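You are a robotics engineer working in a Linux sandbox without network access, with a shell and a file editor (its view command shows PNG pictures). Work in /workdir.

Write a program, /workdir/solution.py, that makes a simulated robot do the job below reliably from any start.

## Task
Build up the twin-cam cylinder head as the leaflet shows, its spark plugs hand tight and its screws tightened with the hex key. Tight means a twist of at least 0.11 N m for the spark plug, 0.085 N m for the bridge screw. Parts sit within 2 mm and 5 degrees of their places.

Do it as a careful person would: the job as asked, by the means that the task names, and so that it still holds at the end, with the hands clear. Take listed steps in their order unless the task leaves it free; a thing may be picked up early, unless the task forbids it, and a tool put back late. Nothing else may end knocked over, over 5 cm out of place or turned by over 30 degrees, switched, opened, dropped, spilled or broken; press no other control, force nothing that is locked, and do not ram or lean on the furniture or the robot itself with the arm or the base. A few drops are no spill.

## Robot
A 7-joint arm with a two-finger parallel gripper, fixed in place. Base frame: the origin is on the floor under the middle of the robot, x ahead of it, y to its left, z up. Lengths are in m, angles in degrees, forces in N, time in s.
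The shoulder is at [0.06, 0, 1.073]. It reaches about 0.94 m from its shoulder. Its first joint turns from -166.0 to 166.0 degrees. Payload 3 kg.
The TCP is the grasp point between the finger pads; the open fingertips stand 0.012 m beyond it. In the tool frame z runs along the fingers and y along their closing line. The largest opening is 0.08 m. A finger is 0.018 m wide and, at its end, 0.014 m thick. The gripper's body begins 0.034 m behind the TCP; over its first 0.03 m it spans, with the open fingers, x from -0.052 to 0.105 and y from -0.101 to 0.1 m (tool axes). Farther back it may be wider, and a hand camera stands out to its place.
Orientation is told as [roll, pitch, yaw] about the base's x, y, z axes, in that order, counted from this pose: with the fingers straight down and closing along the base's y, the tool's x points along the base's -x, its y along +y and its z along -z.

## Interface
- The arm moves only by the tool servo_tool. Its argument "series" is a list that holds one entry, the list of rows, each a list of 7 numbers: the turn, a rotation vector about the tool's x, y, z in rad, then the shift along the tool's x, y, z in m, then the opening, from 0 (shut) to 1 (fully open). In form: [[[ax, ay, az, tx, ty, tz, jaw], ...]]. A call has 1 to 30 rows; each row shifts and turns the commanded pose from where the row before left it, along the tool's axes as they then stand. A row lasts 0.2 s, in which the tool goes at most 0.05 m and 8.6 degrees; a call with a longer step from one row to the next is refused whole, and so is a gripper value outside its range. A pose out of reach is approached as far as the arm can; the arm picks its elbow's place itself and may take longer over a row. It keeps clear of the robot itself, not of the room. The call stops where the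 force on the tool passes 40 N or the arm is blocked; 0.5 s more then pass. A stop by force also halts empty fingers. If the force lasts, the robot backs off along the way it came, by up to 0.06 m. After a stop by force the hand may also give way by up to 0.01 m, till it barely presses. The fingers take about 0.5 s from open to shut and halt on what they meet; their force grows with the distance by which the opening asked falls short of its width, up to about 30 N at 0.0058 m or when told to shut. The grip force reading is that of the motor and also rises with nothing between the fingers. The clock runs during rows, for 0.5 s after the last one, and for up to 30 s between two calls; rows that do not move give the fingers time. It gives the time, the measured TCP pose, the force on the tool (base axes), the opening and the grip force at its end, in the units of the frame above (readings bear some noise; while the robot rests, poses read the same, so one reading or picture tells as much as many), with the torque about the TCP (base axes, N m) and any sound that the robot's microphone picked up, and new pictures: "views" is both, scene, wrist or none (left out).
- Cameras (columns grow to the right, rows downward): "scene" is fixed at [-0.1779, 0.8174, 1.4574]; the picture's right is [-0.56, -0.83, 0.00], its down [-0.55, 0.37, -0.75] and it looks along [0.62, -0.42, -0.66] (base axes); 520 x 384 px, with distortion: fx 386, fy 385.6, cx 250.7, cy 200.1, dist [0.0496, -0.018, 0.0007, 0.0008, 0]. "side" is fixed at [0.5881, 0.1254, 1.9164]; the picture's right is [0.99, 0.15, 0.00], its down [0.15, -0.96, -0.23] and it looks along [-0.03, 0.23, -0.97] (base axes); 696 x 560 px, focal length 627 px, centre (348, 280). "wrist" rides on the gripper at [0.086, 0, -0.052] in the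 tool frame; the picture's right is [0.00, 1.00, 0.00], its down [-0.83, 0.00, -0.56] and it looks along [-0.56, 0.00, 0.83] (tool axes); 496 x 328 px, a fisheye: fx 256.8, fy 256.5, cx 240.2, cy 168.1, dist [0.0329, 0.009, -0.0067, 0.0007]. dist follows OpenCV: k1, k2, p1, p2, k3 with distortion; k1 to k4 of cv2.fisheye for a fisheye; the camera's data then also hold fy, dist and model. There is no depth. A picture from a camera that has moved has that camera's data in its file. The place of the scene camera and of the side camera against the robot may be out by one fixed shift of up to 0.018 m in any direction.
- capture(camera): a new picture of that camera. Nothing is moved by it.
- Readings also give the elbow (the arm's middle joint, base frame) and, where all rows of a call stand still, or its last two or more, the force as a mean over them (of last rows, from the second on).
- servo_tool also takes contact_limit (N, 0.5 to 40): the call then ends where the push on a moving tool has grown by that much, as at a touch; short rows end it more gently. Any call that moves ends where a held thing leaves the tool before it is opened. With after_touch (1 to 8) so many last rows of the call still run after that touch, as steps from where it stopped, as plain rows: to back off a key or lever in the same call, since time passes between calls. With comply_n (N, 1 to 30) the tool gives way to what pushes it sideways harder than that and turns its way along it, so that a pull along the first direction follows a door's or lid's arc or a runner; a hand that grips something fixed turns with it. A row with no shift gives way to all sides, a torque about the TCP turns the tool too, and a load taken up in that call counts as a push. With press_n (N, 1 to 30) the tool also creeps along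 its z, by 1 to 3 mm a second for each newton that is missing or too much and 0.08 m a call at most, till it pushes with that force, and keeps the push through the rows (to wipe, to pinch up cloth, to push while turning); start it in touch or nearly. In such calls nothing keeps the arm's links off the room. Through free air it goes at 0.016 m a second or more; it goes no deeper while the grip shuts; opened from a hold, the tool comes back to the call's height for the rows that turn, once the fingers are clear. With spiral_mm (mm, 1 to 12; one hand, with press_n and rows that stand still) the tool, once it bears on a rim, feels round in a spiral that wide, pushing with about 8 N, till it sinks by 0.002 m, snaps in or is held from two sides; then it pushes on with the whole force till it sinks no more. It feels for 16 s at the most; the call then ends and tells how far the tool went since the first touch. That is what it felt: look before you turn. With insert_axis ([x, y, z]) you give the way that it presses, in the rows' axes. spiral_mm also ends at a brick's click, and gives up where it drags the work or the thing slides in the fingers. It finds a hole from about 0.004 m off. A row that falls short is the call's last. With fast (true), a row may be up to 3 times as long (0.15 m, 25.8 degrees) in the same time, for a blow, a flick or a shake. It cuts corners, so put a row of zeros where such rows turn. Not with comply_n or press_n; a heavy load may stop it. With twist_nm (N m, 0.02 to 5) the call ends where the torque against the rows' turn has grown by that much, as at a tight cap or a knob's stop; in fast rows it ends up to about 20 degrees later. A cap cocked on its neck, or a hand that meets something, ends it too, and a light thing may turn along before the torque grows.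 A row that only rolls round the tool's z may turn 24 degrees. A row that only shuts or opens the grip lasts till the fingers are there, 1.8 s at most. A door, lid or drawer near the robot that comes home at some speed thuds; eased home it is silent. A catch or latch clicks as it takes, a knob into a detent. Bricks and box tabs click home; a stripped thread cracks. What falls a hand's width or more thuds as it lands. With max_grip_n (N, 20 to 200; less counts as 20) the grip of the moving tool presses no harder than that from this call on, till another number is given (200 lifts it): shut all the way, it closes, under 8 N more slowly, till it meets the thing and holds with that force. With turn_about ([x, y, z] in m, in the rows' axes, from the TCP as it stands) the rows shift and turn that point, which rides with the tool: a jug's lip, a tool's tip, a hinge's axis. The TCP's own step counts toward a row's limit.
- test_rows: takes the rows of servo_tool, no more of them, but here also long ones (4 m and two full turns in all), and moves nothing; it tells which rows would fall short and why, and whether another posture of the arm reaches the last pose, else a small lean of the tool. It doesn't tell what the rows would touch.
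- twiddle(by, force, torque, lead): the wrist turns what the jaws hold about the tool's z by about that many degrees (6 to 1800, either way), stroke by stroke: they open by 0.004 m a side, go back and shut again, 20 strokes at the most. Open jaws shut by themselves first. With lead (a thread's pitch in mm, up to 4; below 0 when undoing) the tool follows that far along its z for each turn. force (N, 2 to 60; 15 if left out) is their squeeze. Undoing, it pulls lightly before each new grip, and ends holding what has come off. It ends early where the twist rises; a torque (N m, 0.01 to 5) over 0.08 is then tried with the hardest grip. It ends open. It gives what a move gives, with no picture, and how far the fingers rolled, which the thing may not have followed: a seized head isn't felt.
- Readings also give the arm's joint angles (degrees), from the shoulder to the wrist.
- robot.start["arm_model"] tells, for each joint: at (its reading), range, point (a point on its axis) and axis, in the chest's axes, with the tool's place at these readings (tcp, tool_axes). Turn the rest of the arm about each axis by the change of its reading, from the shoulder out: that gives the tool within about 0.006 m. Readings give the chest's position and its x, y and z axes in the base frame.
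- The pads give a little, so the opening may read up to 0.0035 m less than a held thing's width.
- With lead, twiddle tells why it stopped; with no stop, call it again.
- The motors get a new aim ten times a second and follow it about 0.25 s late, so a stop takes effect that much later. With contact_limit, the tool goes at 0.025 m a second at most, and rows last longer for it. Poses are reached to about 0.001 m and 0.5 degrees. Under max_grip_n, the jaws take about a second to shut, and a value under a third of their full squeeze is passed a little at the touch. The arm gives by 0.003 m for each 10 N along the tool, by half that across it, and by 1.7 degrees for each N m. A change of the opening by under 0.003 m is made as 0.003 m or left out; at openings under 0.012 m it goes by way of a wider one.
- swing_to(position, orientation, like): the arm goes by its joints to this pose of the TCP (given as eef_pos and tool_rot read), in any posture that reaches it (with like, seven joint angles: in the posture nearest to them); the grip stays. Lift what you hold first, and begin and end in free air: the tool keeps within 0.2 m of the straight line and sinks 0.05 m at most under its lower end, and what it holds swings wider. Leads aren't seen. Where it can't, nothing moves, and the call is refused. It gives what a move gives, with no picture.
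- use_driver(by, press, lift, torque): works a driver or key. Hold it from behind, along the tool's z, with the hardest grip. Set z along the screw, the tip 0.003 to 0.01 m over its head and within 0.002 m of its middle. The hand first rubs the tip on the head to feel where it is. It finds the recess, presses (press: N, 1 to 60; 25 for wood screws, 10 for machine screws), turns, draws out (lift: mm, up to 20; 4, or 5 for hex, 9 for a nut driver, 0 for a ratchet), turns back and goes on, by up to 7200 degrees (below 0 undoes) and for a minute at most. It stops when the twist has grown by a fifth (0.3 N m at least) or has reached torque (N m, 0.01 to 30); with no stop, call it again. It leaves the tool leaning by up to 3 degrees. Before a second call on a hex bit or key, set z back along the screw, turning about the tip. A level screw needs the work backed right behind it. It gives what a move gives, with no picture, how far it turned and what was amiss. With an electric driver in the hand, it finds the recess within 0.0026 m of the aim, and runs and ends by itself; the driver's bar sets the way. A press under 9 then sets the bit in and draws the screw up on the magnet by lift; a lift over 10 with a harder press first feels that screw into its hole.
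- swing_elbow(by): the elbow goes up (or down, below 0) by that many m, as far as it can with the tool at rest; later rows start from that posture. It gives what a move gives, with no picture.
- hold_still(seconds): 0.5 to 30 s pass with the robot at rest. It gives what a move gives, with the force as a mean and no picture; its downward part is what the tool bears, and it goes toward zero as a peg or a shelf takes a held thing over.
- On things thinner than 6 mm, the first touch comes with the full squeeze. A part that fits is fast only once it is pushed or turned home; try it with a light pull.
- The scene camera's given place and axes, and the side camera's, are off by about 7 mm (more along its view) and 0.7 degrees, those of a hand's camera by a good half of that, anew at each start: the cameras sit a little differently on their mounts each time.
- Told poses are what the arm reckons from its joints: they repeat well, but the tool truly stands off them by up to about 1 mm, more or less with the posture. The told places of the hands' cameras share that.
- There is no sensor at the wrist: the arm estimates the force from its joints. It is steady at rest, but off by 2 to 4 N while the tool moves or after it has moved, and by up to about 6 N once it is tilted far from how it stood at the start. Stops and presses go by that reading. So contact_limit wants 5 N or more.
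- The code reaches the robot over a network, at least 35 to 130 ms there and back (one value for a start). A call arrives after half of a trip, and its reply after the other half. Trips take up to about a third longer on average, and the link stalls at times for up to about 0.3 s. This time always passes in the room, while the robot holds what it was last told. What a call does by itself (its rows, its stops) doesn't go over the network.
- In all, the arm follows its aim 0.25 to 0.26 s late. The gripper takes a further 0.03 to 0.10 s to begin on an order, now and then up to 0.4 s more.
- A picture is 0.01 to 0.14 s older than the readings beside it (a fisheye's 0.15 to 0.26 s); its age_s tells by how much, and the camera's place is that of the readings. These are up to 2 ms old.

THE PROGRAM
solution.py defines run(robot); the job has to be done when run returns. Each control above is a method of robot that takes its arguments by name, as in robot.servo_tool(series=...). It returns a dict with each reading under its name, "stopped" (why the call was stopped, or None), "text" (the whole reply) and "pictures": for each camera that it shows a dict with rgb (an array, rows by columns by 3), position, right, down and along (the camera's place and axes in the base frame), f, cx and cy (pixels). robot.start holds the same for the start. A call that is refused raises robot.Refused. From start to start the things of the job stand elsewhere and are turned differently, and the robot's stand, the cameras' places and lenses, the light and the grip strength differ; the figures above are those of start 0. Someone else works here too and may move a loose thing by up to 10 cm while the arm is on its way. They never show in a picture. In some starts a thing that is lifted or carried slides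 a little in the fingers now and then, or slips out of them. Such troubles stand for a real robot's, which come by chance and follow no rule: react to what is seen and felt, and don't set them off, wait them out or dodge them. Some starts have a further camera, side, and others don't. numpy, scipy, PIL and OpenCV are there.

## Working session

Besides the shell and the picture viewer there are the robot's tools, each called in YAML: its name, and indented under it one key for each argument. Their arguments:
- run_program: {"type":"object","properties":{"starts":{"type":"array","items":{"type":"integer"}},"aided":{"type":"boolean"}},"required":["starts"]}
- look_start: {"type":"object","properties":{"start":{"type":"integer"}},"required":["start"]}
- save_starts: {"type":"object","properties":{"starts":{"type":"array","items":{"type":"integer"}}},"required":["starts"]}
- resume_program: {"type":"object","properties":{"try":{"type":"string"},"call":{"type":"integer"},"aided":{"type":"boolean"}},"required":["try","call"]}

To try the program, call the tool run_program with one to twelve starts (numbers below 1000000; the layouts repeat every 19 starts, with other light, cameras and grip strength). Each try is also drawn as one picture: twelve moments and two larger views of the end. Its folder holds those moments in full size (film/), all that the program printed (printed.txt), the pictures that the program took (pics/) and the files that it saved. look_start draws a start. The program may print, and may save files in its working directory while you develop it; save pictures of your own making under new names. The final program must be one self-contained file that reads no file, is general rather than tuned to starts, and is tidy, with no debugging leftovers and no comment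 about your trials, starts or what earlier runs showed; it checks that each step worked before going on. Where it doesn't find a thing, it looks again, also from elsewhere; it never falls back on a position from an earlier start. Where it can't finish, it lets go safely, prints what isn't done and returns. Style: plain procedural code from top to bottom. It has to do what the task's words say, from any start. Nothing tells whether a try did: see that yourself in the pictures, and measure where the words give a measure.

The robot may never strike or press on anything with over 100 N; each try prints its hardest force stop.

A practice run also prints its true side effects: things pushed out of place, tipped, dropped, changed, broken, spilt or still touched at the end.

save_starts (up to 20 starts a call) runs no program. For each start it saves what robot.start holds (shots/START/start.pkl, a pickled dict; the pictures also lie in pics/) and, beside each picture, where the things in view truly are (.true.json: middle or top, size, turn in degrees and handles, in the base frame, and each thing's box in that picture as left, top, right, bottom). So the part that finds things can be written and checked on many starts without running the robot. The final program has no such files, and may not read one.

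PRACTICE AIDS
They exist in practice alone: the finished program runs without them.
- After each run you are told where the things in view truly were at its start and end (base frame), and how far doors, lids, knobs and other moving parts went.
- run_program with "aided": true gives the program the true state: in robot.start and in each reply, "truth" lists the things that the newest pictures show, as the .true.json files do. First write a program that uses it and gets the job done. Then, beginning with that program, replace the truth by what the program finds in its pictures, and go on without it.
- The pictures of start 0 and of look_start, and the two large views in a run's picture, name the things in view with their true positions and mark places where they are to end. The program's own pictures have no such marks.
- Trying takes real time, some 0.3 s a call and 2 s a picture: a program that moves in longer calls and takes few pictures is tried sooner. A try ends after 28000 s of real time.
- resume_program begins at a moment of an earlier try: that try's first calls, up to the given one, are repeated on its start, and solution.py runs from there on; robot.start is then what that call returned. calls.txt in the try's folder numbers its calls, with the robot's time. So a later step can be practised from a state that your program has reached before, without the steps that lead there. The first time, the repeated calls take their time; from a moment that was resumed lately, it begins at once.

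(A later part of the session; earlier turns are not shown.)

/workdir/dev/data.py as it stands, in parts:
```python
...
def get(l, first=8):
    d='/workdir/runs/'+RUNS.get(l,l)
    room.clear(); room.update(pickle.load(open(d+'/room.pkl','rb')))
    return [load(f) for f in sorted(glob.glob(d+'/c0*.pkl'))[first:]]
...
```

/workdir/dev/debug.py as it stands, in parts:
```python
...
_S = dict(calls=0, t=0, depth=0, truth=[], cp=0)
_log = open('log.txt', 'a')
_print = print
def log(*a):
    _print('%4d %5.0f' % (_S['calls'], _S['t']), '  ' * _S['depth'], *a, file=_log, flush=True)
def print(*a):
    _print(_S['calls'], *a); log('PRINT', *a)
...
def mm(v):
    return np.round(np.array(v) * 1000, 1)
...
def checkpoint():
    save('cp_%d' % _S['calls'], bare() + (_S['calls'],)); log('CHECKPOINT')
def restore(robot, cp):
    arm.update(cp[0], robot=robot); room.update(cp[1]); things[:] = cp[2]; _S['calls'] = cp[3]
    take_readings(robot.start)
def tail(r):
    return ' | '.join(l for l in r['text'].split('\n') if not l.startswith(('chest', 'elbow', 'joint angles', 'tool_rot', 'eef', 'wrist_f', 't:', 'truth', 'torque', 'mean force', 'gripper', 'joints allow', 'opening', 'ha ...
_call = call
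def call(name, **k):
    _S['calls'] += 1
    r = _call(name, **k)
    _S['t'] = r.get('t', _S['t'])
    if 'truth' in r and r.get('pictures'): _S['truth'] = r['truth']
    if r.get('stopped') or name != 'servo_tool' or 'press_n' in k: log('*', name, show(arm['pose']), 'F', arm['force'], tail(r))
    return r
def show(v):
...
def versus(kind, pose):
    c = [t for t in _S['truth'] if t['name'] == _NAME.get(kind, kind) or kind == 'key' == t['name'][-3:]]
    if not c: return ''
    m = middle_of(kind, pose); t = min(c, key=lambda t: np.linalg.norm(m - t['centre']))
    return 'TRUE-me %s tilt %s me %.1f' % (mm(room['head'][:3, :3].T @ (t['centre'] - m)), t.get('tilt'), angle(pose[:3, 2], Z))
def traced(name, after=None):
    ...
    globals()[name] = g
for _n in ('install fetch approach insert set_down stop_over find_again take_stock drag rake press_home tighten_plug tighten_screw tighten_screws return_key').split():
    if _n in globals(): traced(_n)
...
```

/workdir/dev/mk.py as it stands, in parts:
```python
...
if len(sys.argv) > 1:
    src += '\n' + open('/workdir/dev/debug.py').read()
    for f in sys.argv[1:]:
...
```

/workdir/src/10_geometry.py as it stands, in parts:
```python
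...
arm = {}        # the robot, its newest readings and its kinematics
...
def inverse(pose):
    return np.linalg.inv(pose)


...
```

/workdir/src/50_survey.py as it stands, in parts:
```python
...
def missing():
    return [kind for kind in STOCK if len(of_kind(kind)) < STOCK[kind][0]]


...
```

```bash
cd /workdir; cat src/65_move* src/70_handle*
```

```text
# ---------------------------------------------------------------- getting about

def hand_points():
    """Points on the hand and on what it holds, in the tool's frame."""
    load = [apply(arm['held'], surface_of(arm['load']['kind']))] if arm['load'] else []
    return np.vstack([fingers(arm['opening']), PALM] + load)


def route(goal, height):
    """Poses that lead to a goal along the arm's own easy way, at this height over the bench or more, and clear of all that is known."""
    joints = np.linspace(solve_joints([arm['pose']], [arm['joints']])[0][0], solve_joints([goal])[0][0], 150)
    fine = chain(joints)[0]
    fine[0], fine[-1] = arm['pose'], goal
    level = np.maximum(fine[:, 2, 3], room['bench'] + height)
    if things:
        ground, to_map = relief(0.02)
        terrain = np.maximum(ground, 0.015), to_map
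        clear = np.minimum(headroom(terrain, fine, hand_points()), arm_headroom(terrain, joints) - 0.025)
        level = maximum_filter1d(np.maximum(level, fine[:, 2, 3] + 0.02 - clear), 15)
    fine[:, 2, 3] = np.minimum(np.maximum.accumulate(level), np.maximum.accumulate(level[::-1])[::-1])
    poses = [fine[0]]
    for pose in fine:
        off, askew = apart(poses[-1], pose)
        if off > 0.03 or askew > 6.3:
            poses.append(pose)
    return poses + [fine[-1]]


def travel(goal, height=0.0):
    """Go over everything on the bench, and down to a pose. Where the arm's posture is in the way, it swings round high up."""
    try:
        move(*route(goal, height), goal)
    except Trouble:
        check_grip()
        high = [shift(0, 0, max(0, room['bench'] + 0.34 - pose[2, 3])) @ pose for pose in (arm['pose'], goal)]
        send(rows_along(high[:1]))
        angles = Rotation.from_matrix((high[1] @ DOWN)[:3, :3]).as_euler('xyz', degrees=True)
        call('swing_to', position=high[1][:3, 3].tolist(), orientation=angles.tolist(), like=solve_joints(high[1:])[0][0].tolist())
        move(high[1], goal)
    check_grip()


def make_room(goal):
    """Raise the elbow if the arm, the way it stands, would come too near something at a goal just below."""
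    for needed in (0.02, 0.004):
        if arm_headroom(relief(0.008), solve_joints([goal], [arm['joints']])[0])[0] > needed:
            return
        call('swing_elbow', by=0.2)
    raise Trouble('there is no room for the arm')


def pictures_of(place, distance, n):
    """Pictures of a place from n sides that differ as much as can be."""
    views = np.array([viewpoint(place, distance + extra, spin, lean)
                      for extra in (0, 0.07) for spin in (-90, 0, 90, 180) for lean in (-20, 0, 20, 35, 50)])
    sights, maps = (views @ room['mount'])[:, :3, 2], surroundings(None)
    costs = tool_costs(views, np.full(len(views), 0.08), maps) + np.repeat([0, 3], len(views) // 2)
    costs += angle(sights, -Z) / 20 + np.array([abs(spin_of(view) - spin_of(arm['pose'])) for view in views]) / 200
    costs[headroom(maps[13], views, hand_points()) < 0.015] = np.inf
    cams, spread = [], np.full(len(views), 45.0)
    for _ in range(n):
        best = np.argmin(costs - spread / 6)
        if np.isinf(costs[best]):
            raise Trouble('there is no room to look')
        travel(views[best], 0.1)
        cams.append(look())
        spread = np.minimum(spread, angle(sights, sights[best]))
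    return cams


def take_stock(rows):
    search(survey(rows), dict(pose=room['head'] @ shift(0, -0.02, -DECK), half=(0.66, 0.32)))


def is_gone(cams, thing):
    """Whether pictures that ought to show a thing's outline do not."""
    outline, pose, seen, shown = outline_among(thing, thing['pose']), thing['pose'], 0, 0
    for cam in cams:
        marks = outline(apply(inverse(pose), cam['pose'][:3, 3]))
        if len(marks):
            seen += edge_strength(cam, marks, pose[None]).sum()
            shown += sample(cam['clear'], project(cam, apply(pose, marks[None, :, :3]))).sum()
    return shown > 30 and seen < 0.2 * shown


def look_round(place):
    """Look afresh at the bench round a place: forget what has gone from there, and search for all that is missing."""
    place = np.array([*place[:2], room['bench']])
    cams = pictures_of(place, 0.24, 3)
    for thing in things[:]:
        if (not thing['fitted'] and thing is not arm['load'] and thing['kind'] != 'leaflet'
                and np.linalg.norm((thing['pose'][:3, 3] - place)[:2]) < 0.18 and is_gone(cams, thing)):
            forget(thing)
    search(cams, dict(pose=shift(place), half=(0.24, 0.24)))


def find_again(thing):
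    """A thing is not where it was thought to be: look for it near there."""
    forget(thing)
    look_round(middle_of(thing['kind'], thing['pose']))


def loose(kind):
    """The things of a kind that are not fitted. If none is known, the whole bench is searched."""
    for rows in (FIRST_ROWS, SECOND_ROWS, None):
        found = [thing for thing in of_kind(kind) if not thing['fitted']]
        if found:
            return found
        if rows is None:
            raise Lost('no %s is to be found' % kind)
        take_stock(rows)


# ---------------------------------------------------------------- taking and putting

TIP = -0.102 * Z        # the key's tip, in its own frame
HOLES = {'stand': ((0,), 0.010, 0.030), 'block': ((-0.095, -0.035), 0.009, 0.011)}     # for the key: x's, floor, depth


def has_slipped():
    return arm['load'] is not None and arm['opening'] < arm['width'] - 0.003


def check_grip():
    if has_slipped():
        raise Trouble('the %s has slipped out of the fingers' % arm['load']['kind'])


def way_out(tool, way=Z):
    """The way along which open fingers come and go; a rolled hand keeps square to their closing line."""
    roll = tool[2, 1]
    return way if abs(roll) < 0.08 else (Z - roll * tool[:3, 1]) / (1 - roll ** 2)


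def approach(thing, tool, opening, way=Z):
    """Look at a thing from above, and bring the fingers down to it. Gives False if it is not just where it was thought to be."""
    kind, before, way = thing['kind'], thing['pose'], way_out(tool, way)
    arm['aim'] = tool
    clear = headroom(relief(0.004), tool[None], np.vstack([fingers(0.08), PALM]))[0]
    above = shift(max(0.045, 0.008 - clear) * way)
    travel(above @ tool)
    cam = look()
    if refit([cam], thing, reaches=(10, 6, 4, 2)) < 0.45:
        arm['failed'].append(tool)
        thing['pose'] = before
        find_again(thing)
        return False
    if kind in CAMS:
        fit_roll([cam], thing, (-8, 0, 8))
    off, askew = apart(before, thing['pose'])
    if off > 0.002 or askew > 4:
        return False
    tool = thing['pose'] @ inverse(before) @ tool
    make_room(tool)
    set_jaws(opening)
    move(shift(-0.006 * way) @ above @ tool)
    if lower(tool) > 0.003:
        rise(0.04, way)
        look_round(tool[:3, 3])
        raise Trouble('the fingers met something on the way to the %s' % kind)
    return True


def grasp(thing, number):
    """Shut the fingers on a thing. They centre it and set it square, but do not shift it along the pads."""
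    grip = GRIPS[thing['kind']][number]
    nominal = inverse(grip['pose'])
    seen = min(inverse(arm['pose']) @ likenesses(thing['kind'], thing['pose']), key=lambda pose: np.abs(pose - nominal).sum())
    error = seen @ grip['pose']
    set_jaws(0)
    if arm['opening'] < 0.003 or not (grip['use'] > FIT or abs(arm['opening'] + 0.0008 - grip['width']) < 0.002):
        set_jaws(grip['opening'])
        rise(0.04, way_out(arm['pose']))
        find_again(thing)
        raise Trouble('the fingers did not get hold of the %s' % thing['kind'])
    held = shift(error[0, 3], 0, error[2, 3]) @ turn(Y, np.degrees(error[0, 2])) @ nominal
    arm.update(load=thing, grip=grip, number=number, held=held, width=arm['opening'])


def seeming_shift(cam, kind, a, b):
    """How far apart, in m across the line of sight, two poses of a thing are."""
    sights = [apply(pose, corners_of(kind)) - cam['pose'][:3, 3] for pose in (a, b)]
    return (np.radians(angle(*sights)) * np.linalg.norm(sights[0], axis=1)).mean()


def gauge(cam):
    """See how the load sits in the fingers, in which it may have slid or turned. Tells how far it has moved there."""
    cam, thing = mount_camera(dict(cam)), arm['load']
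    pose = cam['tool'] @ arm['held']
    outline = outline_among(thing, pose)
    marks = outline(apply(inverse(pose), cam['pose'][:3, 3]))
    slides = np.mgrid[-3:10.1:0.8, -9:9.1:1.5, -10:10.1:1].reshape(3, -1).T
    poses = np.array([shift(0, 0, -down / 1000) @ cam['tool'] @ shift(along / 1000, 0, 0) @ turn(Y, tilt) @ arm['held']
                      for down, along, tilt in slides])
    strength = edge_strength(cam, marks, poses)
    crosswise, far = abs(marks[:, 3:6] @ arm['held'][1, :3]) > 0.7, apply(arm['held'], marks[:, :3])[:, 2] > 0.06
    scores = sum(strength[:, group].mean(1) for group in (crosswise & far, crosswise & ~far, ~crosswise) if group.any())
    best = poses[np.argmax(scores / (scores.max() + 1e-6) - np.abs(slides) @ [0.006, 0.01, 0.008])]
    seen, share = fit_pose([cam], outline, best, (0.001, 0.0003, 0.001, 0.5, 1, 0.5), (4, 2.5, 2), cam['tool'])
    moved = seeming_shift(cam, thing['kind'], pose, seen)
    if share > 0.4 and (moved > 0.003 or thing['kind'] == 'key'):
        arm['held'] = inverse(cam['tool']) @ seen
        return moved
    return 0.0


def let_go():
    """Open the fingers a little, and draw them off."""
    thing = arm['load']
    thing['pose'] = upright(thing['kind'], arm['pose'] @ arm['held'])
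    arm['load'] = None
    set_jaws(max(arm['grip']['opening'], arm['opening'] + 2 * PLAY))
    rise(0.04, way_out(arm['pose']))


def aimed(tool):
    """A tool pose that was planned for the grip as it should be, set right for the grip as it is."""
    return tool @ inverse(arm['grip']['pose']) @ inverse(arm['held'])


def set_down(tool):
    """Put the load down on the bench, and see how it has come to lie."""
    thing, arm['aim'] = arm['load'], tool
    travel(shift(0, 0, 0.03) @ tool)
    make_room(tool)
    lower(shift(0, 0, 0.0005) @ tool)
    let_go()
    find_again(thing)


def insert(tool, depth, host=None):
    """Lower the load into a hole, which guides it over the last stretch of this depth, and let go of it there."""
    kind, arm['aim'] = arm['load']['kind'], tool
    travel(shift(0, 0, depth + 0.028) @ aimed(tool))
    cam = look()
    if host:
        before = host['pose']
        if refit([cam], host) < 0.4:
            find_again(host)
            raise Trouble('the %s is not where it was' % host['kind'])
        tool = host['pose'] @ inverse(before) @ tool
    if kind not in TAPPETS and gauge(cam) and kind != 'key':
        raise Trouble('the %s has slid in the fingers' % kind)
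    goal = aimed(tool)
    make_room(goal)
    settle(shift(0, 0, depth + 0.006) @ goal)
    if lower(goal) > 0.002:
        push_down(10, spiral_mm=4)
    check_grip()
    if arm['pose'][2, 3] > goal[2, 3] + depth - 0.003:
        rise(depth + 0.02)
        raise Trouble('the %s does not go into its place' % kind)
    let_go()


def stand_key(tool):
    """Stand the key in its stand or in a hole of the block, whichever the tool's pose is meant for."""
    tip = apply(tool @ inverse(arm['grip']['pose']), TIP)
    host = min(loose('stand') + of_kind('block'), key=lambda thing: np.linalg.norm(thing['pose'][:3, 3] - tip) / size_of(thing['kind']))
    key = arm['load']
    insert(tool, HOLES[host['kind']][2], host)
    if locate(pictures_of(middle_of('key', key['pose']), 0.22, 3), key) < 0.45:
        find_again(key)
        raise Trouble('the key does not stand')


# ---------------------------------------------------------------- choosing grips and stopovers

SPOTS = grid(0.65, 0.35, 0.005) - DECK * Z      # places on the bench, in the head's frame


def inward(points):
    """How far points lie inside the part of the bench over which things were found spread."""
    return -(points[..., :2] @ room['spread'][:, :2].T + room['spread'][:, 2]).max(-1)


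def worth(thing):
    """How well each spot suits a thing that is to be taken from there: clear of others, and in easy reach. Also its gap to them."""
    places, (level, to_map) = apply(room['head'], SPOTS), relief(0, thing)
    cells = tuple((apply(to_map, places)[..., :2] * 1000).astype(int).transpose(2, 0, 1))
    low, high = (cv2.distanceTransform(np.uint8(level <= height), cv2.DIST_L2, 3)[cells] / 1000 for height in (0.001, 0.06))
    half = size_of(thing['kind']) / 2
    return (np.minimum(low / (half + 0.05), 1) + np.minimum(high / (half + 0.15), 1) + np.minimum(inward(places) / (half + 0.04), 1)
            - ((radius(places) - 0.6) / 0.3) ** 2), low


def stopovers(thing):
    """Poses in which a thing can be left on the way, to be taken anew."""
    kind, poses = thing['kind'], []
    if kind == 'key':
        return [host['pose'] @ shift(x, 0, HOLES[host['kind']][1]) @ turn(Z, yaw) @ shift(-TIP)
                for host in of_kind('block') + of_kind('stand') for x in HOLES[host['kind']][0] for yaw in range(0, 180, 15)]
    rests = STOCK[kind][1]
    if kind in CAMS:
        rests = [rests[1] @ turn(X, roll) for roll in range(0, 360, 18)]
        rests = [rest for rest in rests if apply(rest, corners_of(kind))[:, 2].min() > -0.001]
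    spots = SPOTS.reshape(-1, 3)[np.argsort(-worth(thing)[0].ravel())[:600:2]]
    terrain, points = relief(0.012, thing), apply(rests[0], surface_of(kind)) * [1, 1, 0]
    for yaw in range(0, 360, 90 if kind in CAMS + TAPPETS else 30):
        places = np.array([room['head'] @ shift(spot) @ turn(Z, yaw) for spot in spots])
        inside = np.array([inward(apply(place, points)).min() > 0 for place in places])
        poses += [place @ rest for place in places[inside & (headroom(terrain, places, points) > -0.001)][:1] for rest in rests]
    return poses


def by_stopovers(thing, to_go):
    """For each grip, the cost of reaching the goal by way of stopovers, and the tool's pose at the first of them."""
    maps = surroundings(thing)
    tables = [grip_costs(thing['kind'], pose, (FIT, CARRY), maps) for pose in stopovers(thing)]
    if not tables:
        raise Trouble('there is no room to put the %s down' % thing['kind'])
    costs, tools = (np.array(part) for part in zip(*tables))
    onward = to_go
    for _ in range(5):
        total = costs + 5 + (costs + onward).min(1, keepdims=True)
        onward = np.minimum(to_go, total.min(0))
    return total.min(0), tools[total.argmin(0), np.arange(len(to_go))]


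def stop_over(tool):
    if arm['load']['kind'] == 'key':
        stand_key(tool)
    else:
        set_down(tool)


def put_aside(to_go=None):
    """Leave the load at a stopover, which suits what is to follow if that is known."""
    thing = arm['load']
    costs, tools = by_stopovers(thing, np.zeros(len(GRIPS[thing['kind']])) if to_go is None else to_go)
    if np.isinf(costs[arm['number']]):
        raise Trouble('there is no room to put the %s down' % thing['kind'])
    stop_over(tools[arm['number']])


def outward(thing):
    """The slope on which the hand leans away from the nearest side of the head."""
    x, y, _ = apply(inverse(room['head']), middle_of(thing['kind'], thing['pose']))
    return (0.8 * np.sign(x), 0) if abs(x) - 0.02 > abs(y) else (0, 0.8 * np.sign(y))


def best_pick(candidates, to_go):
    """The cheapest way to take one of these things, given what each grip costs from there on."""
    best = dict(cost=np.inf)
    for aslant in (False, True):
        for thing in candidates:
            slope = outward(thing) if aslant else (0, 0)
            costs, tools = grip_costs(thing['kind'], thing['pose'], (FIT, CARRY), surroundings(thing, slope), np.isfinite(to_go))
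            n = np.argmin(costs + to_go)
            if costs[n] + to_go[n] < best['cost']:
                best = dict(cost=costs[n] + to_go[n], thing=thing, number=n, tool=tools[n], way=room['head'][:3, :3] @ (*slope, 1))
        if np.isfinite(best['cost']):
            break
    return best


def pick_up(plan):
    thing = plan['thing']
    if not approach(thing, plan['tool'], GRIPS[thing['kind']][plan['number']]['opening'], plan['way']):
        return False
    grasp(thing, plan['number'])
    rise(0.045 if thing['kind'] == 'key' else 0.025, plan['way'])
    check_grip()
    return True


def on_head(thing):
    return middle_of(thing['kind'], thing['pose'])[2] > room['head'][2, 3] - 0.01 and thing['kind'] != 'key'


def fetch(kind, goal, uses=(FIT,)):
    """Get a loose thing into a grip that suits a goal, by way of better places if need be. Gives the tool's pose at the goal."""
    for _ in range(20):
        if arm['load'] and arm['load']['kind'] != kind:
            put_aside()
        strays = [thing for thing in loose(kind) if on_head(thing)][:1]
        to_go, ends = grip_costs(kind, goal, uses, surroundings(strays[0] if strays else None))
        if arm['load']:
            if np.isfinite(to_go[arm['number']]):
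                return ends[arm['number']]
            put_aside(to_go)
            continue
        candidates = strays or loose(kind)
        plan = best_pick([thing for thing in candidates if not strays and (kind not in RODS or lies_flat(thing))], to_go)
        if plan['cost'] > to_go.min() + 7:
            via, stops = by_stopovers(candidates[0], to_go)
            detour = best_pick(candidates, via)
            if detour['cost'] < plan['cost']:
                if pick_up(detour):
                    stop_over(stops[detour['number']])
                continue
        if np.isinf(plan['cost']):
            dislodge(candidates)
        elif pick_up(plan):
            return ends[plan['number']]
    raise Trouble('no %s could be taken' % kind)
```

```bash
cd /workdir; cat src/75_drag* src/80_job*
```

```text
# ---------------------------------------------------------------- things that cannot be lifted where they lie

def prospects(thing):
    """As a function of places: the worth of the best spot that a thing can be slid to from there, less the way's trouble."""
    value, gap = worth(thing)
    toll = 0.005 * (3 + 3 * (gap < 0.03) + 30 * (gap < 0.006) + 30 * (gap == 0))
    for n in range(120):
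        value = np.maximum(value, cv2.dilate(value, cv2.getStructuringElement((cv2.MORPH_CROSS, cv2.MORPH_RECT)[n % 2], (3, 3))) - toll)
    return lambda places: sample(np.float32(value + 9), (apply(inverse(room['head']), places) - SPOTS[0, 0])[..., :2] / 0.005)


def plan_drag(thing):
    """The best way to drag a thing toward a better place with the fingers."""
    kind, maps, best = thing['kind'], surroundings(thing), dict(gain=-np.inf)
    costs, tools = grip_costs(kind, thing['pose'], (FIT, CARRY, DRAG, PRESS), maps)
    numbers = [n for n in np.argsort(costs)[:150] if np.isfinite(costs[n])]
    openings = np.array([GRIPS[kind][n]['opening'] for n in numbers])
    ways = np.array([turn(Z, heading(thing['pose'][:3, {'bridge': 1, 'plug': 2, 'screw': 2}.get(kind, 0)]) + yaw)[:3, 0]
                     for yaw in ((-20, 0, 20, 160, 180, 200) if kind in RODS else range(0, 360, 30))])
    lengths = np.arange(0, 0.16, 0.015)
    gains = prospects(thing)(middle_of(kind, thing['pose']) + ways[:, None] * lengths[:, None]) - lengths
    least = min(headroom(maps[1], thing['pose'][None], surface_of(kind))[0], 0) - 0.001
    for way, gain in zip(ways, gains - gains[0, 0]):
        along = costs[numbers] - np.array([GRIPS[kind][n]['cost'] for n in numbers])
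        for length, gained in zip(lengths[1:], gain[1:]):
            step = shift(way * length)
            if gain.max() < best['gain'] or not numbers or headroom(maps[1], (step @ thing['pose'])[None], surface_of(kind))[0] < least:
                break
            some = np.isfinite(along)
            along[some] = np.maximum(along[some], tool_costs(step @ tools[numbers][some], openings[some], maps))
            i = np.argmin(along + costs[numbers])
            net = gained - 0.01 * (along[i] + costs[numbers[i]])
            if gained > 0.02 and net > best['gain']:
                best = dict(gain=net, thing=thing, grip=GRIPS[kind][numbers[i]], tool=tools[numbers[i]], step=step)
    return best


def drag(plan):
    thing, grip = plan['thing'], plan['grip']
    if not approach(thing, plan['tool'], grip['opening']):
        return
    start = arm['pose']
    if grip['use'] == PRESS:
        push_down(8, still(3) + rows_along([plan['step'] @ start], 0.006))
    else:
        set_jaws(0)
        send(rows_along([shift(0, 0, 0.002) @ plan['step'] @ start], 0.005), contact_limit=20)
        set_jaws(grip['opening'])
    thing['pose'] = shift(*(arm['pose'] - start)[:2, 3], 0) @ thing['pose']
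    rise(0.04, way_out(start))
    find_again(thing)


def shaft_is_clear(tips, turns, among):
    """Whether the key's shaft is clear of these things, for rows of places of its tip and a turn of the key for each row."""
    ring = np.array([(*point, 0.1) for point in [(0, 0), *circle(0.0036, 6)]])
    origins = tips[:, :, None] + (ring @ turns.transpose(0, 2, 1))[:, None]
    clear = np.ones(tips.shape[:2], bool)
    for thing in among:
        if np.linalg.norm(thing['pose'][:3, 3] - tips[0, 0]) < 0.14 + size_of(thing['kind']) / 2:
            ways = -turns[:, None, None, :, 2] @ thing['pose'][:3, :3]
            clear &= cast(SHAPES[thing['kind']], apply(inverse(thing['pose']), origins), ways)[0].min(2) > 0.1
    return clear


def plan_stroke(thing):
    """The best way to push a thing a little toward a better place with the tip of the key that is in the hand."""
    kind, maps, value, best = thing['kind'], surroundings(None), prospects(thing), dict(gain=-np.inf)
    middle = np.array([*middle_of(kind, thing['pose'])[:2], apply(thing['pose'], corners_of(kind))[:, 2].min() + 0.0015])
    others = [other for other in things if other is not thing and other is not arm['load']]
    turns = np.array([(turn(Z, azimuth(middle) + yaw) @ turn(Y, lean))[:3, :3]
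                      for lean in (0, 15, 30, 42) for yaw in range(0, 360, 45 if lean else 360)])
    lengths = np.arange(-size_of(kind) / 2 - 0.01, 0.025, 0.002)
    for way in circle(1, 24):
        path = middle + lengths[:, None] * [*way, 0]
        gains = value(path[None])[0] - value(middle[None, None])[0]
        if gains[-1] < 0.02:
            continue
        tips = path + 0.0026 * np.hypot(turns[:, 0, 2], turns[:, 1, 2])[:, None, None] * Z
        free, off_it = shaft_is_clear(tips, turns, others), shaft_is_clear(tips, turns, [thing])
        strokes = []
        for n in range(len(turns)):
            first = off_it[n].argmin() - 2
            last = first + np.append(free[n, first:], False).argmin() - 1
            if first >= 0 and last >= first + 5:
                gain = gains[-1] * (last - first - 2) / (len(lengths) - first - 3)
                strokes += [(gain, [frame(turns[n], tips[n, i]) @ turn(Z, spin) @ shift(-TIP) @ inverse(arm['held']) for i in (first, last)])
                            for spin in range(0, 360, 45)]
        if strokes:
            tools = np.array([ends for _, ends in strokes]).reshape(-1, 4, 4)
            costs = tool_costs(tools, np.full(len(tools), arm['opening']), maps)
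            costs[headroom(maps[4], tools, apply(arm['held'], SHAPES['key'][0]['corners'])) < 0.003] = np.inf
            nets = np.array([gain for gain, _ in strokes]) - 0.004 * costs.reshape(-1, 2).max(1)
            if nets.max() > best['gain']:
                best = dict(gain=nets.max(), ends=strokes[nets.argmax()][1], step=shift(*(0.015 * way), 0))
    return best


def rake(kind):
    """Push a thing out with the key's tip, stroke by stroke, till the fingers can take it."""
    fetch('key', room['head'] @ shift(0, 0, 0.2))
    for _ in range(20):
        if best_pick(loose(kind), np.zeros(len(GRIPS[kind])))['cost'] < 14:
            break
        plan, thing = max(((plan_stroke(thing), thing) for thing in loose(kind)), key=lambda item: item[0]['gain'])
        if np.isinf(plan['gain']):
            raise Trouble('the %s lies where neither the hand nor the key gets at it' % kind)
        start, end = plan['ends']
        arm['aim'] = start
        travel(start @ shift(0, 0, -0.03))
        make_room(start)
        if lower(start) < 0.003:
            send(rows_along([end], 0.003), contact_limit=8)
            thing['pose'] = plan['step'] @ thing['pose']
        else:
            arm['failed'].append(start)
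        move(arm['pose'] @ shift(0, 0, -0.03))
        find_again(thing)
    put_aside()


def dislodge(candidates):
    plan = max(map(plan_drag, candidates), key=lambda plan: plan['gain'])
    if np.isfinite(plan['gain']):
        drag(plan)
    elif candidates[0]['kind'] == 'key':
        raise Lost('the key lies where the hand cannot get at it')
    else:
        rake(candidates[0]['kind'])


# ---------------------------------------------------------------- the job

# In the leaflet's order: the kind, its seat in the head's frame, the height over the seat at which it is let go of,
# and how deep it has gone in by then.
PARTS = ([('plug', (x, 0, -0.012), 0.006, 0.006) for x in (-PLUG_X, PLUG_X)]
         + [('large tappet', (x, CAM_Y, -0.0146), 0.004, 0.0106) for x in BORE_X]
         + [('small tappet', (x, -CAM_Y, -0.0146), 0.004, 0.0106) for x in BORE_X]
         + [('inlet cam', (0, CAM_Y, WALL), 0, 0.011), ('exhaust cam', (0, -CAM_Y, WALL), 0, 0.011)]
         + [('bridge', (x, 0, WALL), 0, 0.0085) for x in (-WALL_X, WALL_X)]
         + [('screw', (x, y, 0.0207), 0.009, 0.0108) for x in (-WALL_X, WALL_X) for y in (-SCREW_Y, SCREW_Y)])
DRIVEN = 0.0446         # the height over the deck of the key's tip in a screw that is home


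def recover():
    """After a mishap: look for what has been dropped, or put down what is held so that it is taken anew."""
    arm['failed'].append(arm['aim'])
    thing = arm['load']
    if has_slipped():
        thing['pose'], arm['load'] = arm['pose'] @ arm['held'], None
        set_jaws(arm['grip']['opening'])
        find_again(thing)
    elif thing and thing['kind'] != 'key':
        put_aside()


def persist(step, *arguments):
    for attempt in range(6):
        try:
            if attempt:
                recover()
            return step(*arguments)
        except Trouble as trouble:
            print('Trying again:', trouble)
    raise Lost('a step failed again and again')


def is_seated(thing, seat, views):
    """Whether a thing's pose, as these pictures gave it, is that of its seat."""
    kind = thing['kind']
    return (all(seeming_shift(view, kind, upright(kind, seat), thing['pose']) < 0.002 for view in views)
            and angle(seat[:3, 2], thing['pose'][:3, 2]) < 5.5)


def sits(thing, seat):
    """Whether a picture shows a thing in its seat."""
    thing['pose'], cam = upright(thing['kind'], seat), look()
    share = refit([cam], thing, 0.001, 1)
    if thing['kind'] in CAMS:
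        fit_roll([cam], thing, range(-24, 25, 8))
    return share > 0.4 and is_seated(thing, seat, [cam])


def second_look(thing, seat):
    """The same from several sides. If the thing is not in its seat, this finds where it is."""
    cams, tries = pictures_of(middle_of(thing['kind'], seat), 0.2, 3), []
    for height in (0, 0.005, 0.01):
        thing['pose'] = upright(thing['kind'], shift(0, 0, height) @ seat)
        refit(cams, thing, 0.003, 5, (9, 6, 4))
        if thing['kind'] in CAMS:
            fit_roll(cams, thing, range(-60, 61, 15))
        tries.append((refit(cams, thing, 0.001, 2), thing['pose']))
    share, thing['pose'] = max(tries, key=lambda item: item[0])
    if share < 0.4:
        find_again(thing)
    return share >= 0.4 and is_seated(thing, seat, cams)


def press_home(thing, seat):
    """Press a thing down with the shut fingertips; tells whether it then stands at its seat's height."""
    thing['pose'] = seat
    costs, tools = grip_costs(thing['kind'], seat, (PRESS,), surroundings(thing))
    tool = arm['aim'] = tools[costs.argmin()]
    travel(shift(0, 0, 0.04) @ tool)
    set_jaws(0)
    move(shift(0, 0, 0.02) @ tool)
    high = lower(shift(0, 0, -0.003) @ tool, 8) - 0.003
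    if high > 0.0015:
        push_down(22)
        high = arm['pose'][2, 3] - tool[2, 3]
    rise(0.04)
    return abs(high) < 0.0015


def tighten_plug(plug, seat):
    """Screw a plug in with the fingers; tells whether it has come tight at its seat's height."""
    top = posture(apply(seat, 0.064 * Z), 45)
    travel(shift(0, 0, 0.04) @ top)
    set_jaws(0.04)
    lower(top)
    for _ in range(6):
        stopped = call('twiddle', by=1800, force=15, torque=0.2, lead=1.25)['stopped']
        if stopped:
            break
    set_jaws(0.04)
    rise(0.05)
    return bool(stopped) and (sits(plug, seat) or second_look(plug, seat))


def place(kind, pose, depth):
    tool = fetch(kind, pose)
    thing = arm['load']
    insert(tool, depth)
    return thing


def confirm(thing, seat):
    check = press_home if thing['kind'] in TAPPETS + ('bridge',) else sits
    return check(thing, seat) or second_look(thing, seat)


def install(kind, seat, drop, depth):
    """Fit a part of this kind, anew if it does not come to sit as it should."""
    for _ in range(4):
        thing = persist(place, kind, shift(0, 0, drop) @ seat, depth)
        if persist(confirm, thing, shift(0, 0, drop if kind == 'plug' else 0) @ seat):
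            break
    else:
        raise Lost('the %s does not come to sit in its place' % kind)
    if kind == 'plug':
        thing['tight'] = any(persist(tighten_plug, thing, seat) for _ in range(2))
    forget(thing)
    things.append(dict(thing, pose=seat, fitted=True))


def hold_key(screw):
    """Get the key into the hand, and see how it sits there, with the bright top of a bridge behind its tip."""
    x = np.sign(apply(inverse(room['head']), screw['pose'][:3, 3])[0]) * WALL_X
    for _ in range(3):
        fetch('key', screw['pose'] @ shift(0, 0, 0.14))
        travel(room['head'] @ shift(x, -0.012, 0.166) @ turn(Z, 90) @ DOWN)
        gauge(look())
        off, askew = apart(arm['held'], inverse(arm['grip']['pose']))
        if off < 0.006 and askew < 4.5:
            return
        put_aside()
    raise Trouble('the key does not sit straight in the fingers')


def tighten_screw(screw):
    """Drive a screw home with the key; tells whether it has come tight at the right depth."""
    hold_key(screw)
    top, tip = apply(screw['pose'], 0.0306 * Z), apply(arm['held'], TIP)
    tool = arm['aim'] = shift(0, 0, 0.005) @ posture(top, 45) @ shift(-tip)
    travel(shift(0, 0, 0.01) @ tool)
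    settle(tool)
    for _ in range(8):
        stopped = call('use_driver', by=3600, press=10, lift=5, torque=0.25)['stopped']
        if stopped or has_slipped():
            break
        if angle(arm['pose'][:3, 2], -Z) > 1.5:
            pivot = apply(arm['pose'], tip)
            send(rows_along([shift(pivot) @ swing(arm['pose'][:3, 2], -Z) @ shift(-pivot) @ arm['pose']]))
    end = arm['pose']
    eased = end @ turn(Z, -1.5)
    send(rows_along([eased @ shift(0, 0, -0.001), eased @ shift(0, 0, -0.018)], 0.002))
    check_grip()
    return 'twist' in (stopped or '') and apply(end, tip)[2] < room['head'][2, 3] + DRIVEN + 0.003


def return_key():
    stand = loose('stand')[0]['pose']
    home = shift(*stand[:2, 3], room['bench'] + HOLES['stand'][1]) @ turn(Z, room['key yaw']) @ shift(-TIP)
    stand_key(fetch('key', home, (FIT, CARRY)))


def prepare():
    persist(find_head)
    persist(take_stock, FIRST_ROWS)
    if missing():
        persist(take_stock, SECOND_ROWS)
    room['key yaw'] = heading(loose('key')[0]['pose'][:3, 0])
    room['spread'] = ConvexHull([thing['pose'][:2, 3] for thing in things]).equations


def fitted(kind):
    return [thing for thing in of_kind(kind) if thing['fitted']]


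def build():
    for kind, spot, drop, depth in PARTS:
        seat = room['head'] @ shift(spot)
        if not any(apart(thing['pose'], seat)[0] < 0.005 for thing in fitted(kind)):
            install(kind, seat, drop, depth)
    for screw in fitted('screw'):
        screw['tight'] = screw.get('tight') or any(persist(tighten_screw, screw) for _ in range(3))
    persist(return_key)
    room['key back'] = True


def wind_up():
    """Put down whatever is still in the hand, and take the hand clear."""
    if arm['load'] and not has_slipped():
        put_aside()
    if 'head' in room:
        travel(posture(apply(room['head'], (0, -0.1, 0.25)), 0))


def report():
    for kind in dict.fromkeys(part[0] for part in PARTS):
        short = STOCK[kind][0] - len(fitted(kind))
        slack = sum(not thing.get('tight') for thing in fitted(kind)) if kind in RODS else 0
        if short or slack:
            print('Not done: %s, %d not fitted and %d not known to be tight' % (kind, short, slack))
    if not room.get('key back'):
        print('Not done: the key is not known to be back in its stand')


def run(robot):
    start_up(robot)
    try:
        prepare()
        build()
    except (Lost, Trouble) as reason:
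        print('Stopped:', reason)
    try:
        persist(wind_up)
    except Lost:
        if arm['load']:
            lower(shift(0, 0, room['bench'] - arm['pose'][2, 3]) @ arm['pose'])
            let_go()
    report()
```

```bash
cd /workdir; python3 - <<'EOF'
s=open('dev/debug.py').read()
i=s.index("for _n in ('install fetch")
s=s[:i]+'''for _n in ('install fetch approach insert set_down stand_key put_aside find_again look_round take_stock drag rake press_home tighten_plug tighten_screw hold_key return_key recover wind_up').split():
    traced(_n)
traced('refit', lambda v, t, *a: show(t) + ' ' + show(v) + ' ' + versus(t['kind'], t['pose']))
traced('gauge', lambda c: show(c) + ' ' + versus(arm['load']['kind'], arm['pose'] @ arm['held']) + ' held-nominal ' + str(mm((arm['held'] - inverse(arm['grip']['pose']))[:3, 3])))
traced('lower', lambda g, *a: show(arm['pose']) + ' off ' + str(mm((arm['pose'] - g)[:3, 3])) + ' F ' + str(arm['force']))
traced('grasp', lambda t, n: show(arm['grip']) + ' n%d open %.1f' % (n, arm['opening'] * 1000))
for _n in ('best_pick', 'plan_drag', 'plan_stroke', 'sits', 'second_look', 'find_head', 'measure_head', 'match_deck'): traced(_n, lambda *a: '')
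traced('search', lambda *a: 'missing ' + str(missing()))
_forget = forget
def forget(t):
    log('forget', show(t)); _forget(t)
_add_thing = add_thing
def add_thing(cams, t):
    log('FOUND', show(t), versus(t['kind'], t['pose'])); _add_thing(cams, t)
_persist = persist
def persist(*a):
    if not arm['load'] or a[0].__name__ == 'g': checkpoint()
    return _persist(*a)
_run = run
CP = None
def run(robot):
    global start_up, prepare
    try:
        if CP:
            start_up = lambda robot: restore(robot, CP)
            if 'spread' in CP[1]: prepare = lambda: None
        _run(robot)
    except Exception:
        log(traceback.format_exc()); print(traceback.format_exc()[-400:])
    print('end t=%.0f cpu=%.0f' % (_S['t'], time.process_time()))
'''
s=s.replace("""    if r.get('stopped') or name""","""    _print(_S['calls'], name, '%.1f' % _S['t'], show(arm['pose']), 'rot', np.round(r.get('tool_rot', 0), 1), 'F', arm['force'], 'T', r.get('torque'), 'open %.1f' % (arm['opening'] * 1000), 'g', r.get('gripper_force'), 'J', arm['joints'].round().astype(int), {a: b for a, b in k.items() if a != 'series'}, len(k['series'][0]) if 'series' in k else '', tail(r), file=_all, flush=True)
    if r.get('stopped') or name""")
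s=s.replace("_print = print\n","_all = open('all.txt', 'a')\n_print = print\n")
s=s.replace("    _S['calls'] += 1\n    r = _call(name, **k)\n","    _S['calls'] += 1\n    try: r = _call(name, **k)\n    except Trouble as e:\n        log('REFUSED', name, e); raise\n")
open('dev/debug.py','w').write(s)
EOF
python3 dev/mk.py dev/none.py; cat dev/lib.py dev/data.py dev/det.py dev/pl.py dev/mo.py; ls runs; ls dev/det
```

```text
2050 lines
import glob, pickle, sys
import numpy as np
np.set_printoptions(suppress=True, linewidth=170)
for _f in sorted(glob.glob('/workdir/src/[0-9]*.py')):
    exec(compile(open(_f).read(), _f, 'exec'))

def load_old(f):
    c = pickle.load(open(f, 'rb')); cam = camera(c)
    cam.update(told=cam['pose'], opening=0.08, reading=frame(c['R'], c['tcp']))
    return cam

def draw(cam, items, scale=3, crop=None):
    im = cv2.resize(np.clip(cam['rgb'], 0, 255).astype(np.uint8)[:, :, ::-1], None, fx=scale, fy=scale, interpolation=cv2.INTER_CUBIC)
    allp = []
    for pts, col in items:
        px = project(cam, pts); allp.append(px)
        for p in px:
            cv2.circle(im, tuple(np.round((p + 0.5) * scale - 0.5).astype(int)), 1, col, -1)
    if crop:
        m = np.vstack(allp); c = ((m.min(0) + m.max(0)) / 2 * scale).astype(int)
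        im = np.pad(im, ((crop[1], crop[1]), (crop[0], crop[0]), (0, 0)))
        c = np.clip(c, 0, [496 * scale, 328 * scale]).astype(int)
        im = im[c[1] + crop[1] // 2:c[1] + crop[1] // 2 + crop[1], c[0] + crop[0] // 2:c[0] + crop[0] // 2 + crop[0]]
    return np.ascontiguousarray(im[::-1, ::-1])

def sheet(ims, cols, out='/tmp/a.png'):
    H = max(i.shape[0] for i in ims); W = max(i.shape[1] for i in ims)
    o = np.zeros((H * ((len(ims) + cols - 1) // cols), W * cols, 3), np.uint8)
    for k, i in enumerate(ims):
        o[(k // cols) * H:(k // cols) * H + i.shape[0], (k % cols) * W:(k % cols) * W + i.shape[1]] = i
    cv2.imwrite(out, o)

def label(im, s):
    cv2.putText(im, s, (3, 13), cv2.FONT_HERSHEY_SIMPLEX, 0.45, (0, 255, 255), 1); return im

def load(f):
    c = pickle.load(open(f, 'rb')); c['rgb'] = c['rgb'].astype(np.float32)
    return mount_camera(c)

def overlay(cam, shape, pose, scale=3, crop=None, col=(0, 255, 0)):
    m = outline_of(shape, apply(inverse(pose), cam['pose'][:3, 3]))
    return draw(cam, [(apply(pose, m[:, :3]), col)], scale, crop)

def fit_dims(cams, build, dims, pose, axes_free=(1,1,1,1,1,1), n=4, reach=(4,3,2,2)):
    """optimise pose + dims; build(dims)->shape"""
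    dims = np.array(dims, float)
    for rc in reach:
        shape = build(dims); seen = []
        for cam in cams:
            eye = apply(inverse(pose), cam['pose'][:3, 3])
            m = outline_of(shape, eye)
            px, ac, _, f = find_edges(cam, m, pose, rc)
            E = np.vstack([p['edges'] for p in shape])
            # derivative of mark position wrt dims through nearest point on the perturbed outline
            D = []
            for k in range(len(dims)):
                d2 = dims.copy(); d2[k] += 0.3
                m2 = outline_of(build(d2), eye)
                dist = np.linalg.norm(m[:, None, :3] - m2[None, :, :3], axis=2) + 0.01 * (1 - np.abs(m[:, 3:6] @ m2[:, 3:6].T))
                j = dist.argmin(1); v = m2[j, :3] - m[:, :3]; v -= m[:, 3:6] * (v * m[:, 3:6]).sum(1, keepdims=True)
                v[np.linalg.norm(v, axis=1) > 0.0007] = 0
                D.append(v / 0.3)
            seen.append((cam, m[f, :3], px[f], ac[f], np.array(D)[:, f] if len(dims) else np.zeros((0, f.sum(), 3))))
        fr = np.array(axes_free, float)
        def res(x):
            P = pose @ nudge(x[:6] * fr)
            return np.concatenate([((project(c, apply(P, p + np.einsum('k,kni->ni', x[6:] * 1000, D))) - q) * a).sum(1) for c, p, q, a, D in seen] + [x * 30])
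        r = least_squares(res, np.zeros(6 + len(dims)), loss='soft_l1', f_scale=0.5, x_scale=0.001)
        pose = pose @ nudge(r.x[:6] * fr); dims += r.x[6:] * 1000
    return pose, dims, np.median(np.abs(r.fun))

def state(run, n):
    """the picture of call n of a run, with the program's state then"""
    d = glob.glob('/workdir/runs/%s*' % run)[0]
    cam, (a, r, t), truth = pickle.load(open(d + '/c%04d.pkl' % n, 'rb'))
    arm.update(a); room.clear(); room.update(r); things[:] = t
    f = sorted(glob.glob(d + '/pics/*_wrist.png'), key=lambda s: int(s.split('/')[-1].split('_')[0]))
    cs = sorted(glob.glob(d + '/c[0-9]*.pkl')); f = [f[cs.index(d + '/c%04d.pkl' % n) - len(cs)]]
    cam['rgb'] = cv2.imread(f[0])[:, :, ::-1].astype(np.float32); cam['truth'] = truth
    return mount_camera(cam)
from lib import *
from truth import truth
RUNS={0:'021_start0',1:'018_start20',2:'021_start2',3:'019_start41',4:'018_start23',5:'021_start43',6:'018_start25',7:'018_start26',8:'020_start46',9:'020_start47',10:'019_start29',11:'019_start30',12:'019_start31',13:'019_start32',14:'021_start33',15:'019_start34',16:'019_start35',17:'019_start36',18:'019_start37'}
def get(l, first=8):
    d='/workdir/runs/'+RUNS.get(l,l)
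    room.clear(); room.update(pickle.load(open(d+'/room.pkl','rb')))
    return [load(f) for f in sorted(glob.glob(d+'/c0*.pkl'))[first:]]
def mosaic(cams,z,step=0.001):
    H=room['head']
    G=apply(H@shift(0,-0.02,z-H[2,3]),grid(0.62,0.29,step))[::-1]
    best=np.zeros(G.shape[:2]); out=np.zeros(G.shape,np.float32)
    for c in cams:
        px=project(c,G); d=G-c['pose'][:3,3]; w=sample(c['clear'],px)*(-unit(d)[...,2])**3/np.linalg.norm(d,axis=2)
        m=w>best; out[m]=sample(c['rgb'],px)[m]; best[m]=w[m]
    return np.clip(out[:,:,::-1],0,255).astype(np.uint8)
if __name__=='__main__':
    sheet([label(mosaic(get(int(l)),0.75,0.00125),l) for l in sys.argv[1:]],2)
from data import *
import time
NAME={'spark plug':'plug','inlet camshaft':'inlet cam','exhaust camshaft':'exhaust cam','bearing bridge':'bridge','bridge screw':'screw','large tappet':'large tappet','small tappet':'small tappet'}
def detect(l):
    allc=get(l,0); learn_wood(allc[:8]); cams=allc[8:]; H=room['head']
    things[:]=[dict(kind='head',pose=H,fitted=True)]; LOG.clear()
    search(cams,dict(pose=H@shift(0,-0.02,-DECK),half=(0.62,0.29)))
    pickle.dump((dict(room),list(things)),open(f'/workdir/dev/det/{l}.pkl','wb'))
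    return cams
def compare(l):
    out=[]; E=[]
    for t in truth(l):
        if t['name'] in NAME:
            k=NAME[t['name']]; c=[(middle_of(k,x['pose'])-t['centre'],x) for x in of_kind(k)]
            if not c: out.append(k+' NONE'); continue
            e,x=min(c,key=lambda i:np.linalg.norm(i[0])); E.append((k,e,t['tilt'],angle(x['pose'][:3,2],Z)))
    m=np.median([e[1] for e in E],0)
    for k,e,a,b in E:
        if np.linalg.norm(e-m)>0.0018 or abs(a-b)>3 or (k in CAMS and a>1): out.append(f'{k} {(1000*(e-m)).round(1)} tilt {a} {b:.0f}')
    return out
if __name__=='__main__':
    for l in map(int,sys.argv[1:]):
        t=time.time(); detect(l)
        print(l,round(time.time()-t),'missing',missing(),compare(l),[(k,round(float(s),2),round(float(h),2)) for k,s,h,n in LOG if h<0.6 or s<0.7],flush=True)
from data import *
import time
_d=pickle.load(open('../shots/0/start.pkl','rb'))
arm.update(model=_d['arm_model'],chest=np.array(_d['chest position']),load=None,jaw=1.0,failed=[]); take_readings(_d)
def world(l):
    r,t=pickle.load(open(f'/workdir/dev/det/{l}.pkl','rb')); room.clear(); room.update(r); things[:]=t
    for x in things: x.pop('mapped',None)
    if not of_kind('key'):
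        k=[x for x in truth(l) if 'key' in x['name']]
        c=k[0]['centre'] if k else apply(room['head'],(0.36,0,0))
        P=shift(*c[:2],room['bench'])@frame(room['head'][:3,:3])
        things.extend([dict(kind='key',pose=P@shift(0,0,0.112),fitted=False),dict(kind='stand',pose=P,fitted=False)])
    for x in things:
        if x['kind'] in ('plug','screw') and headroom(relief(0,x),x['pose'][None],surface_of(x['kind'])*[0,0,1]+[0,0,0])[0]>0 and abs(middle_of(x['kind'],x['pose'])[2]-room['bench']-(0.01 if x['kind']=='plug' else 0.0043))<0.0025:
            m=middle_of(x['kind'],x['pose']); x['pose']=shift(*m[:2],room['bench'])@turn(Z,heading(x['pose'][:3,2]))@STOCK[x['kind']][1][0]
SEATS=[('plug',shift(x,0,-0.012),0.006) for x in (-PLUG_X,PLUG_X)]+[('large tappet',shift(x,CAM_Y,-0.0146),0.004) for x in BORE_X]+[('small tappet',shift(x,-CAM_Y,-0.0146),0.004) for x in BORE_X]+[('inlet cam',shift(0,CAM_Y,WALL),0),('exhaust cam',shift(0,-CAM_Y,WALL),0)]+[('bridge',shift(x,0,WALL),0) for x in (-WALL_X,WALL_X)]+[('screw',shift(x,y,0.0207),0.009) for x in (-WALL_X,WALL_X) for y in (-SCREW_Y,SCREW_Y)]
def use_of(k): return np.array([g['use'] for g in GRIPS[k]])
if __name__=='__main__':
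  for l in map(int,sys.argv[1:]):
    world(l); H=room['head']; t0=time.time(); out=[]
    for kind,seat,drop in SEATS:
        res=[]; u=use_of(kind)
        place=grip_costs(kind,H@shift(0,0,drop)@seat,(FIT,),surroundings(None))[0]
        for t in of_kind(kind):
            if t['fitted']: continue
            pick=grip_costs(kind,t['pose'],(FIT,),surroundings(t))[0]
            if np.isinf((pick+place).min()): pick=grip_costs(kind,t['pose'],(FIT,CARRY,DRAG,PRESS),surroundings(t))[0]
            res.append(((pick+place).min(),pick[u<=CARRY].min(),pick.min(),place.min(),id(t),t))
        if not res: continue
        d,c,e,n,_,t=min(res)
        at=(apply(inverse(H),middle_of(kind,t["pose"]))[:2]*1000).round().astype(int)
        out.append(f'{kind[:1]}{d:.0f}' if d<99 else f'{kind[:3]}~{c:.0f}' if c<99 else f'{kind[:3].upper()}[{e:.0f}]@{at}'.replace('  ',' '))
        if n>99: out.append('NOSEAT')
        t.update(pose=H@seat,fitted=True)
    for t in of_kind('key'):
        p=grip_costs('key',t['pose'],(FIT,CARRY),surroundings(t))[0]
        out.append('key r=%.2f %.0f %.0f'%(radius(t['pose'][:3,3]),p[use_of('key')==FIT].min(),p.min()))
    print(l,round(time.time()-t0),' '.join(out),flush=True)
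from data import *
ims=[]
for l in sys.argv[1:]:
    cams=get(int(l)); im=mosaic(cams,0.75,0.0016); H=room['head']
    s=apply(inverse(H),SHOULDER); c=(int((s[0]+0.62)/0.0016),int((0.27-s[1])/0.0016))
    for r,col in ((0.797,(0,255,255)),(0.888,(0,0,255))): cv2.circle(im,c,int(r/0.0016),col,1)
    ims.append(label(im,l))
sheet(ims,2)
002_start1
003_start2
004_start2
005_start0
005_start2
005_start4
005_start8
006_start2
007_start0
008_start0
009_start0
010_start0
011_start0
012_start0
013_start0
014_start0
015_start0
016_start0
017_start0
018_start19
018_start20
018_start21
018_start22
018_start23
018_start24
018_start25
018_start26
018_start27
018_start28
019_start29
019_start30
019_start31
019_start32
019_start33
019_start34
019_start35
019_start36
019_start37
019_start38
019_start41
019_start43
020_start46
020_start47
021_start0
021_start2
021_start33
021_start43
022_start0
023_start0
024_start0
025_start14
0.pkl
1.pkl
10.pkl
11.pkl
12.pkl
13.pkl
14.pkl
15.pkl
16.pkl
17.pkl
18.pkl
2.pkl
3.pkl
4.pkl
5.pkl
6.pkl
7.pkl
8.pkl
9.pkl
```

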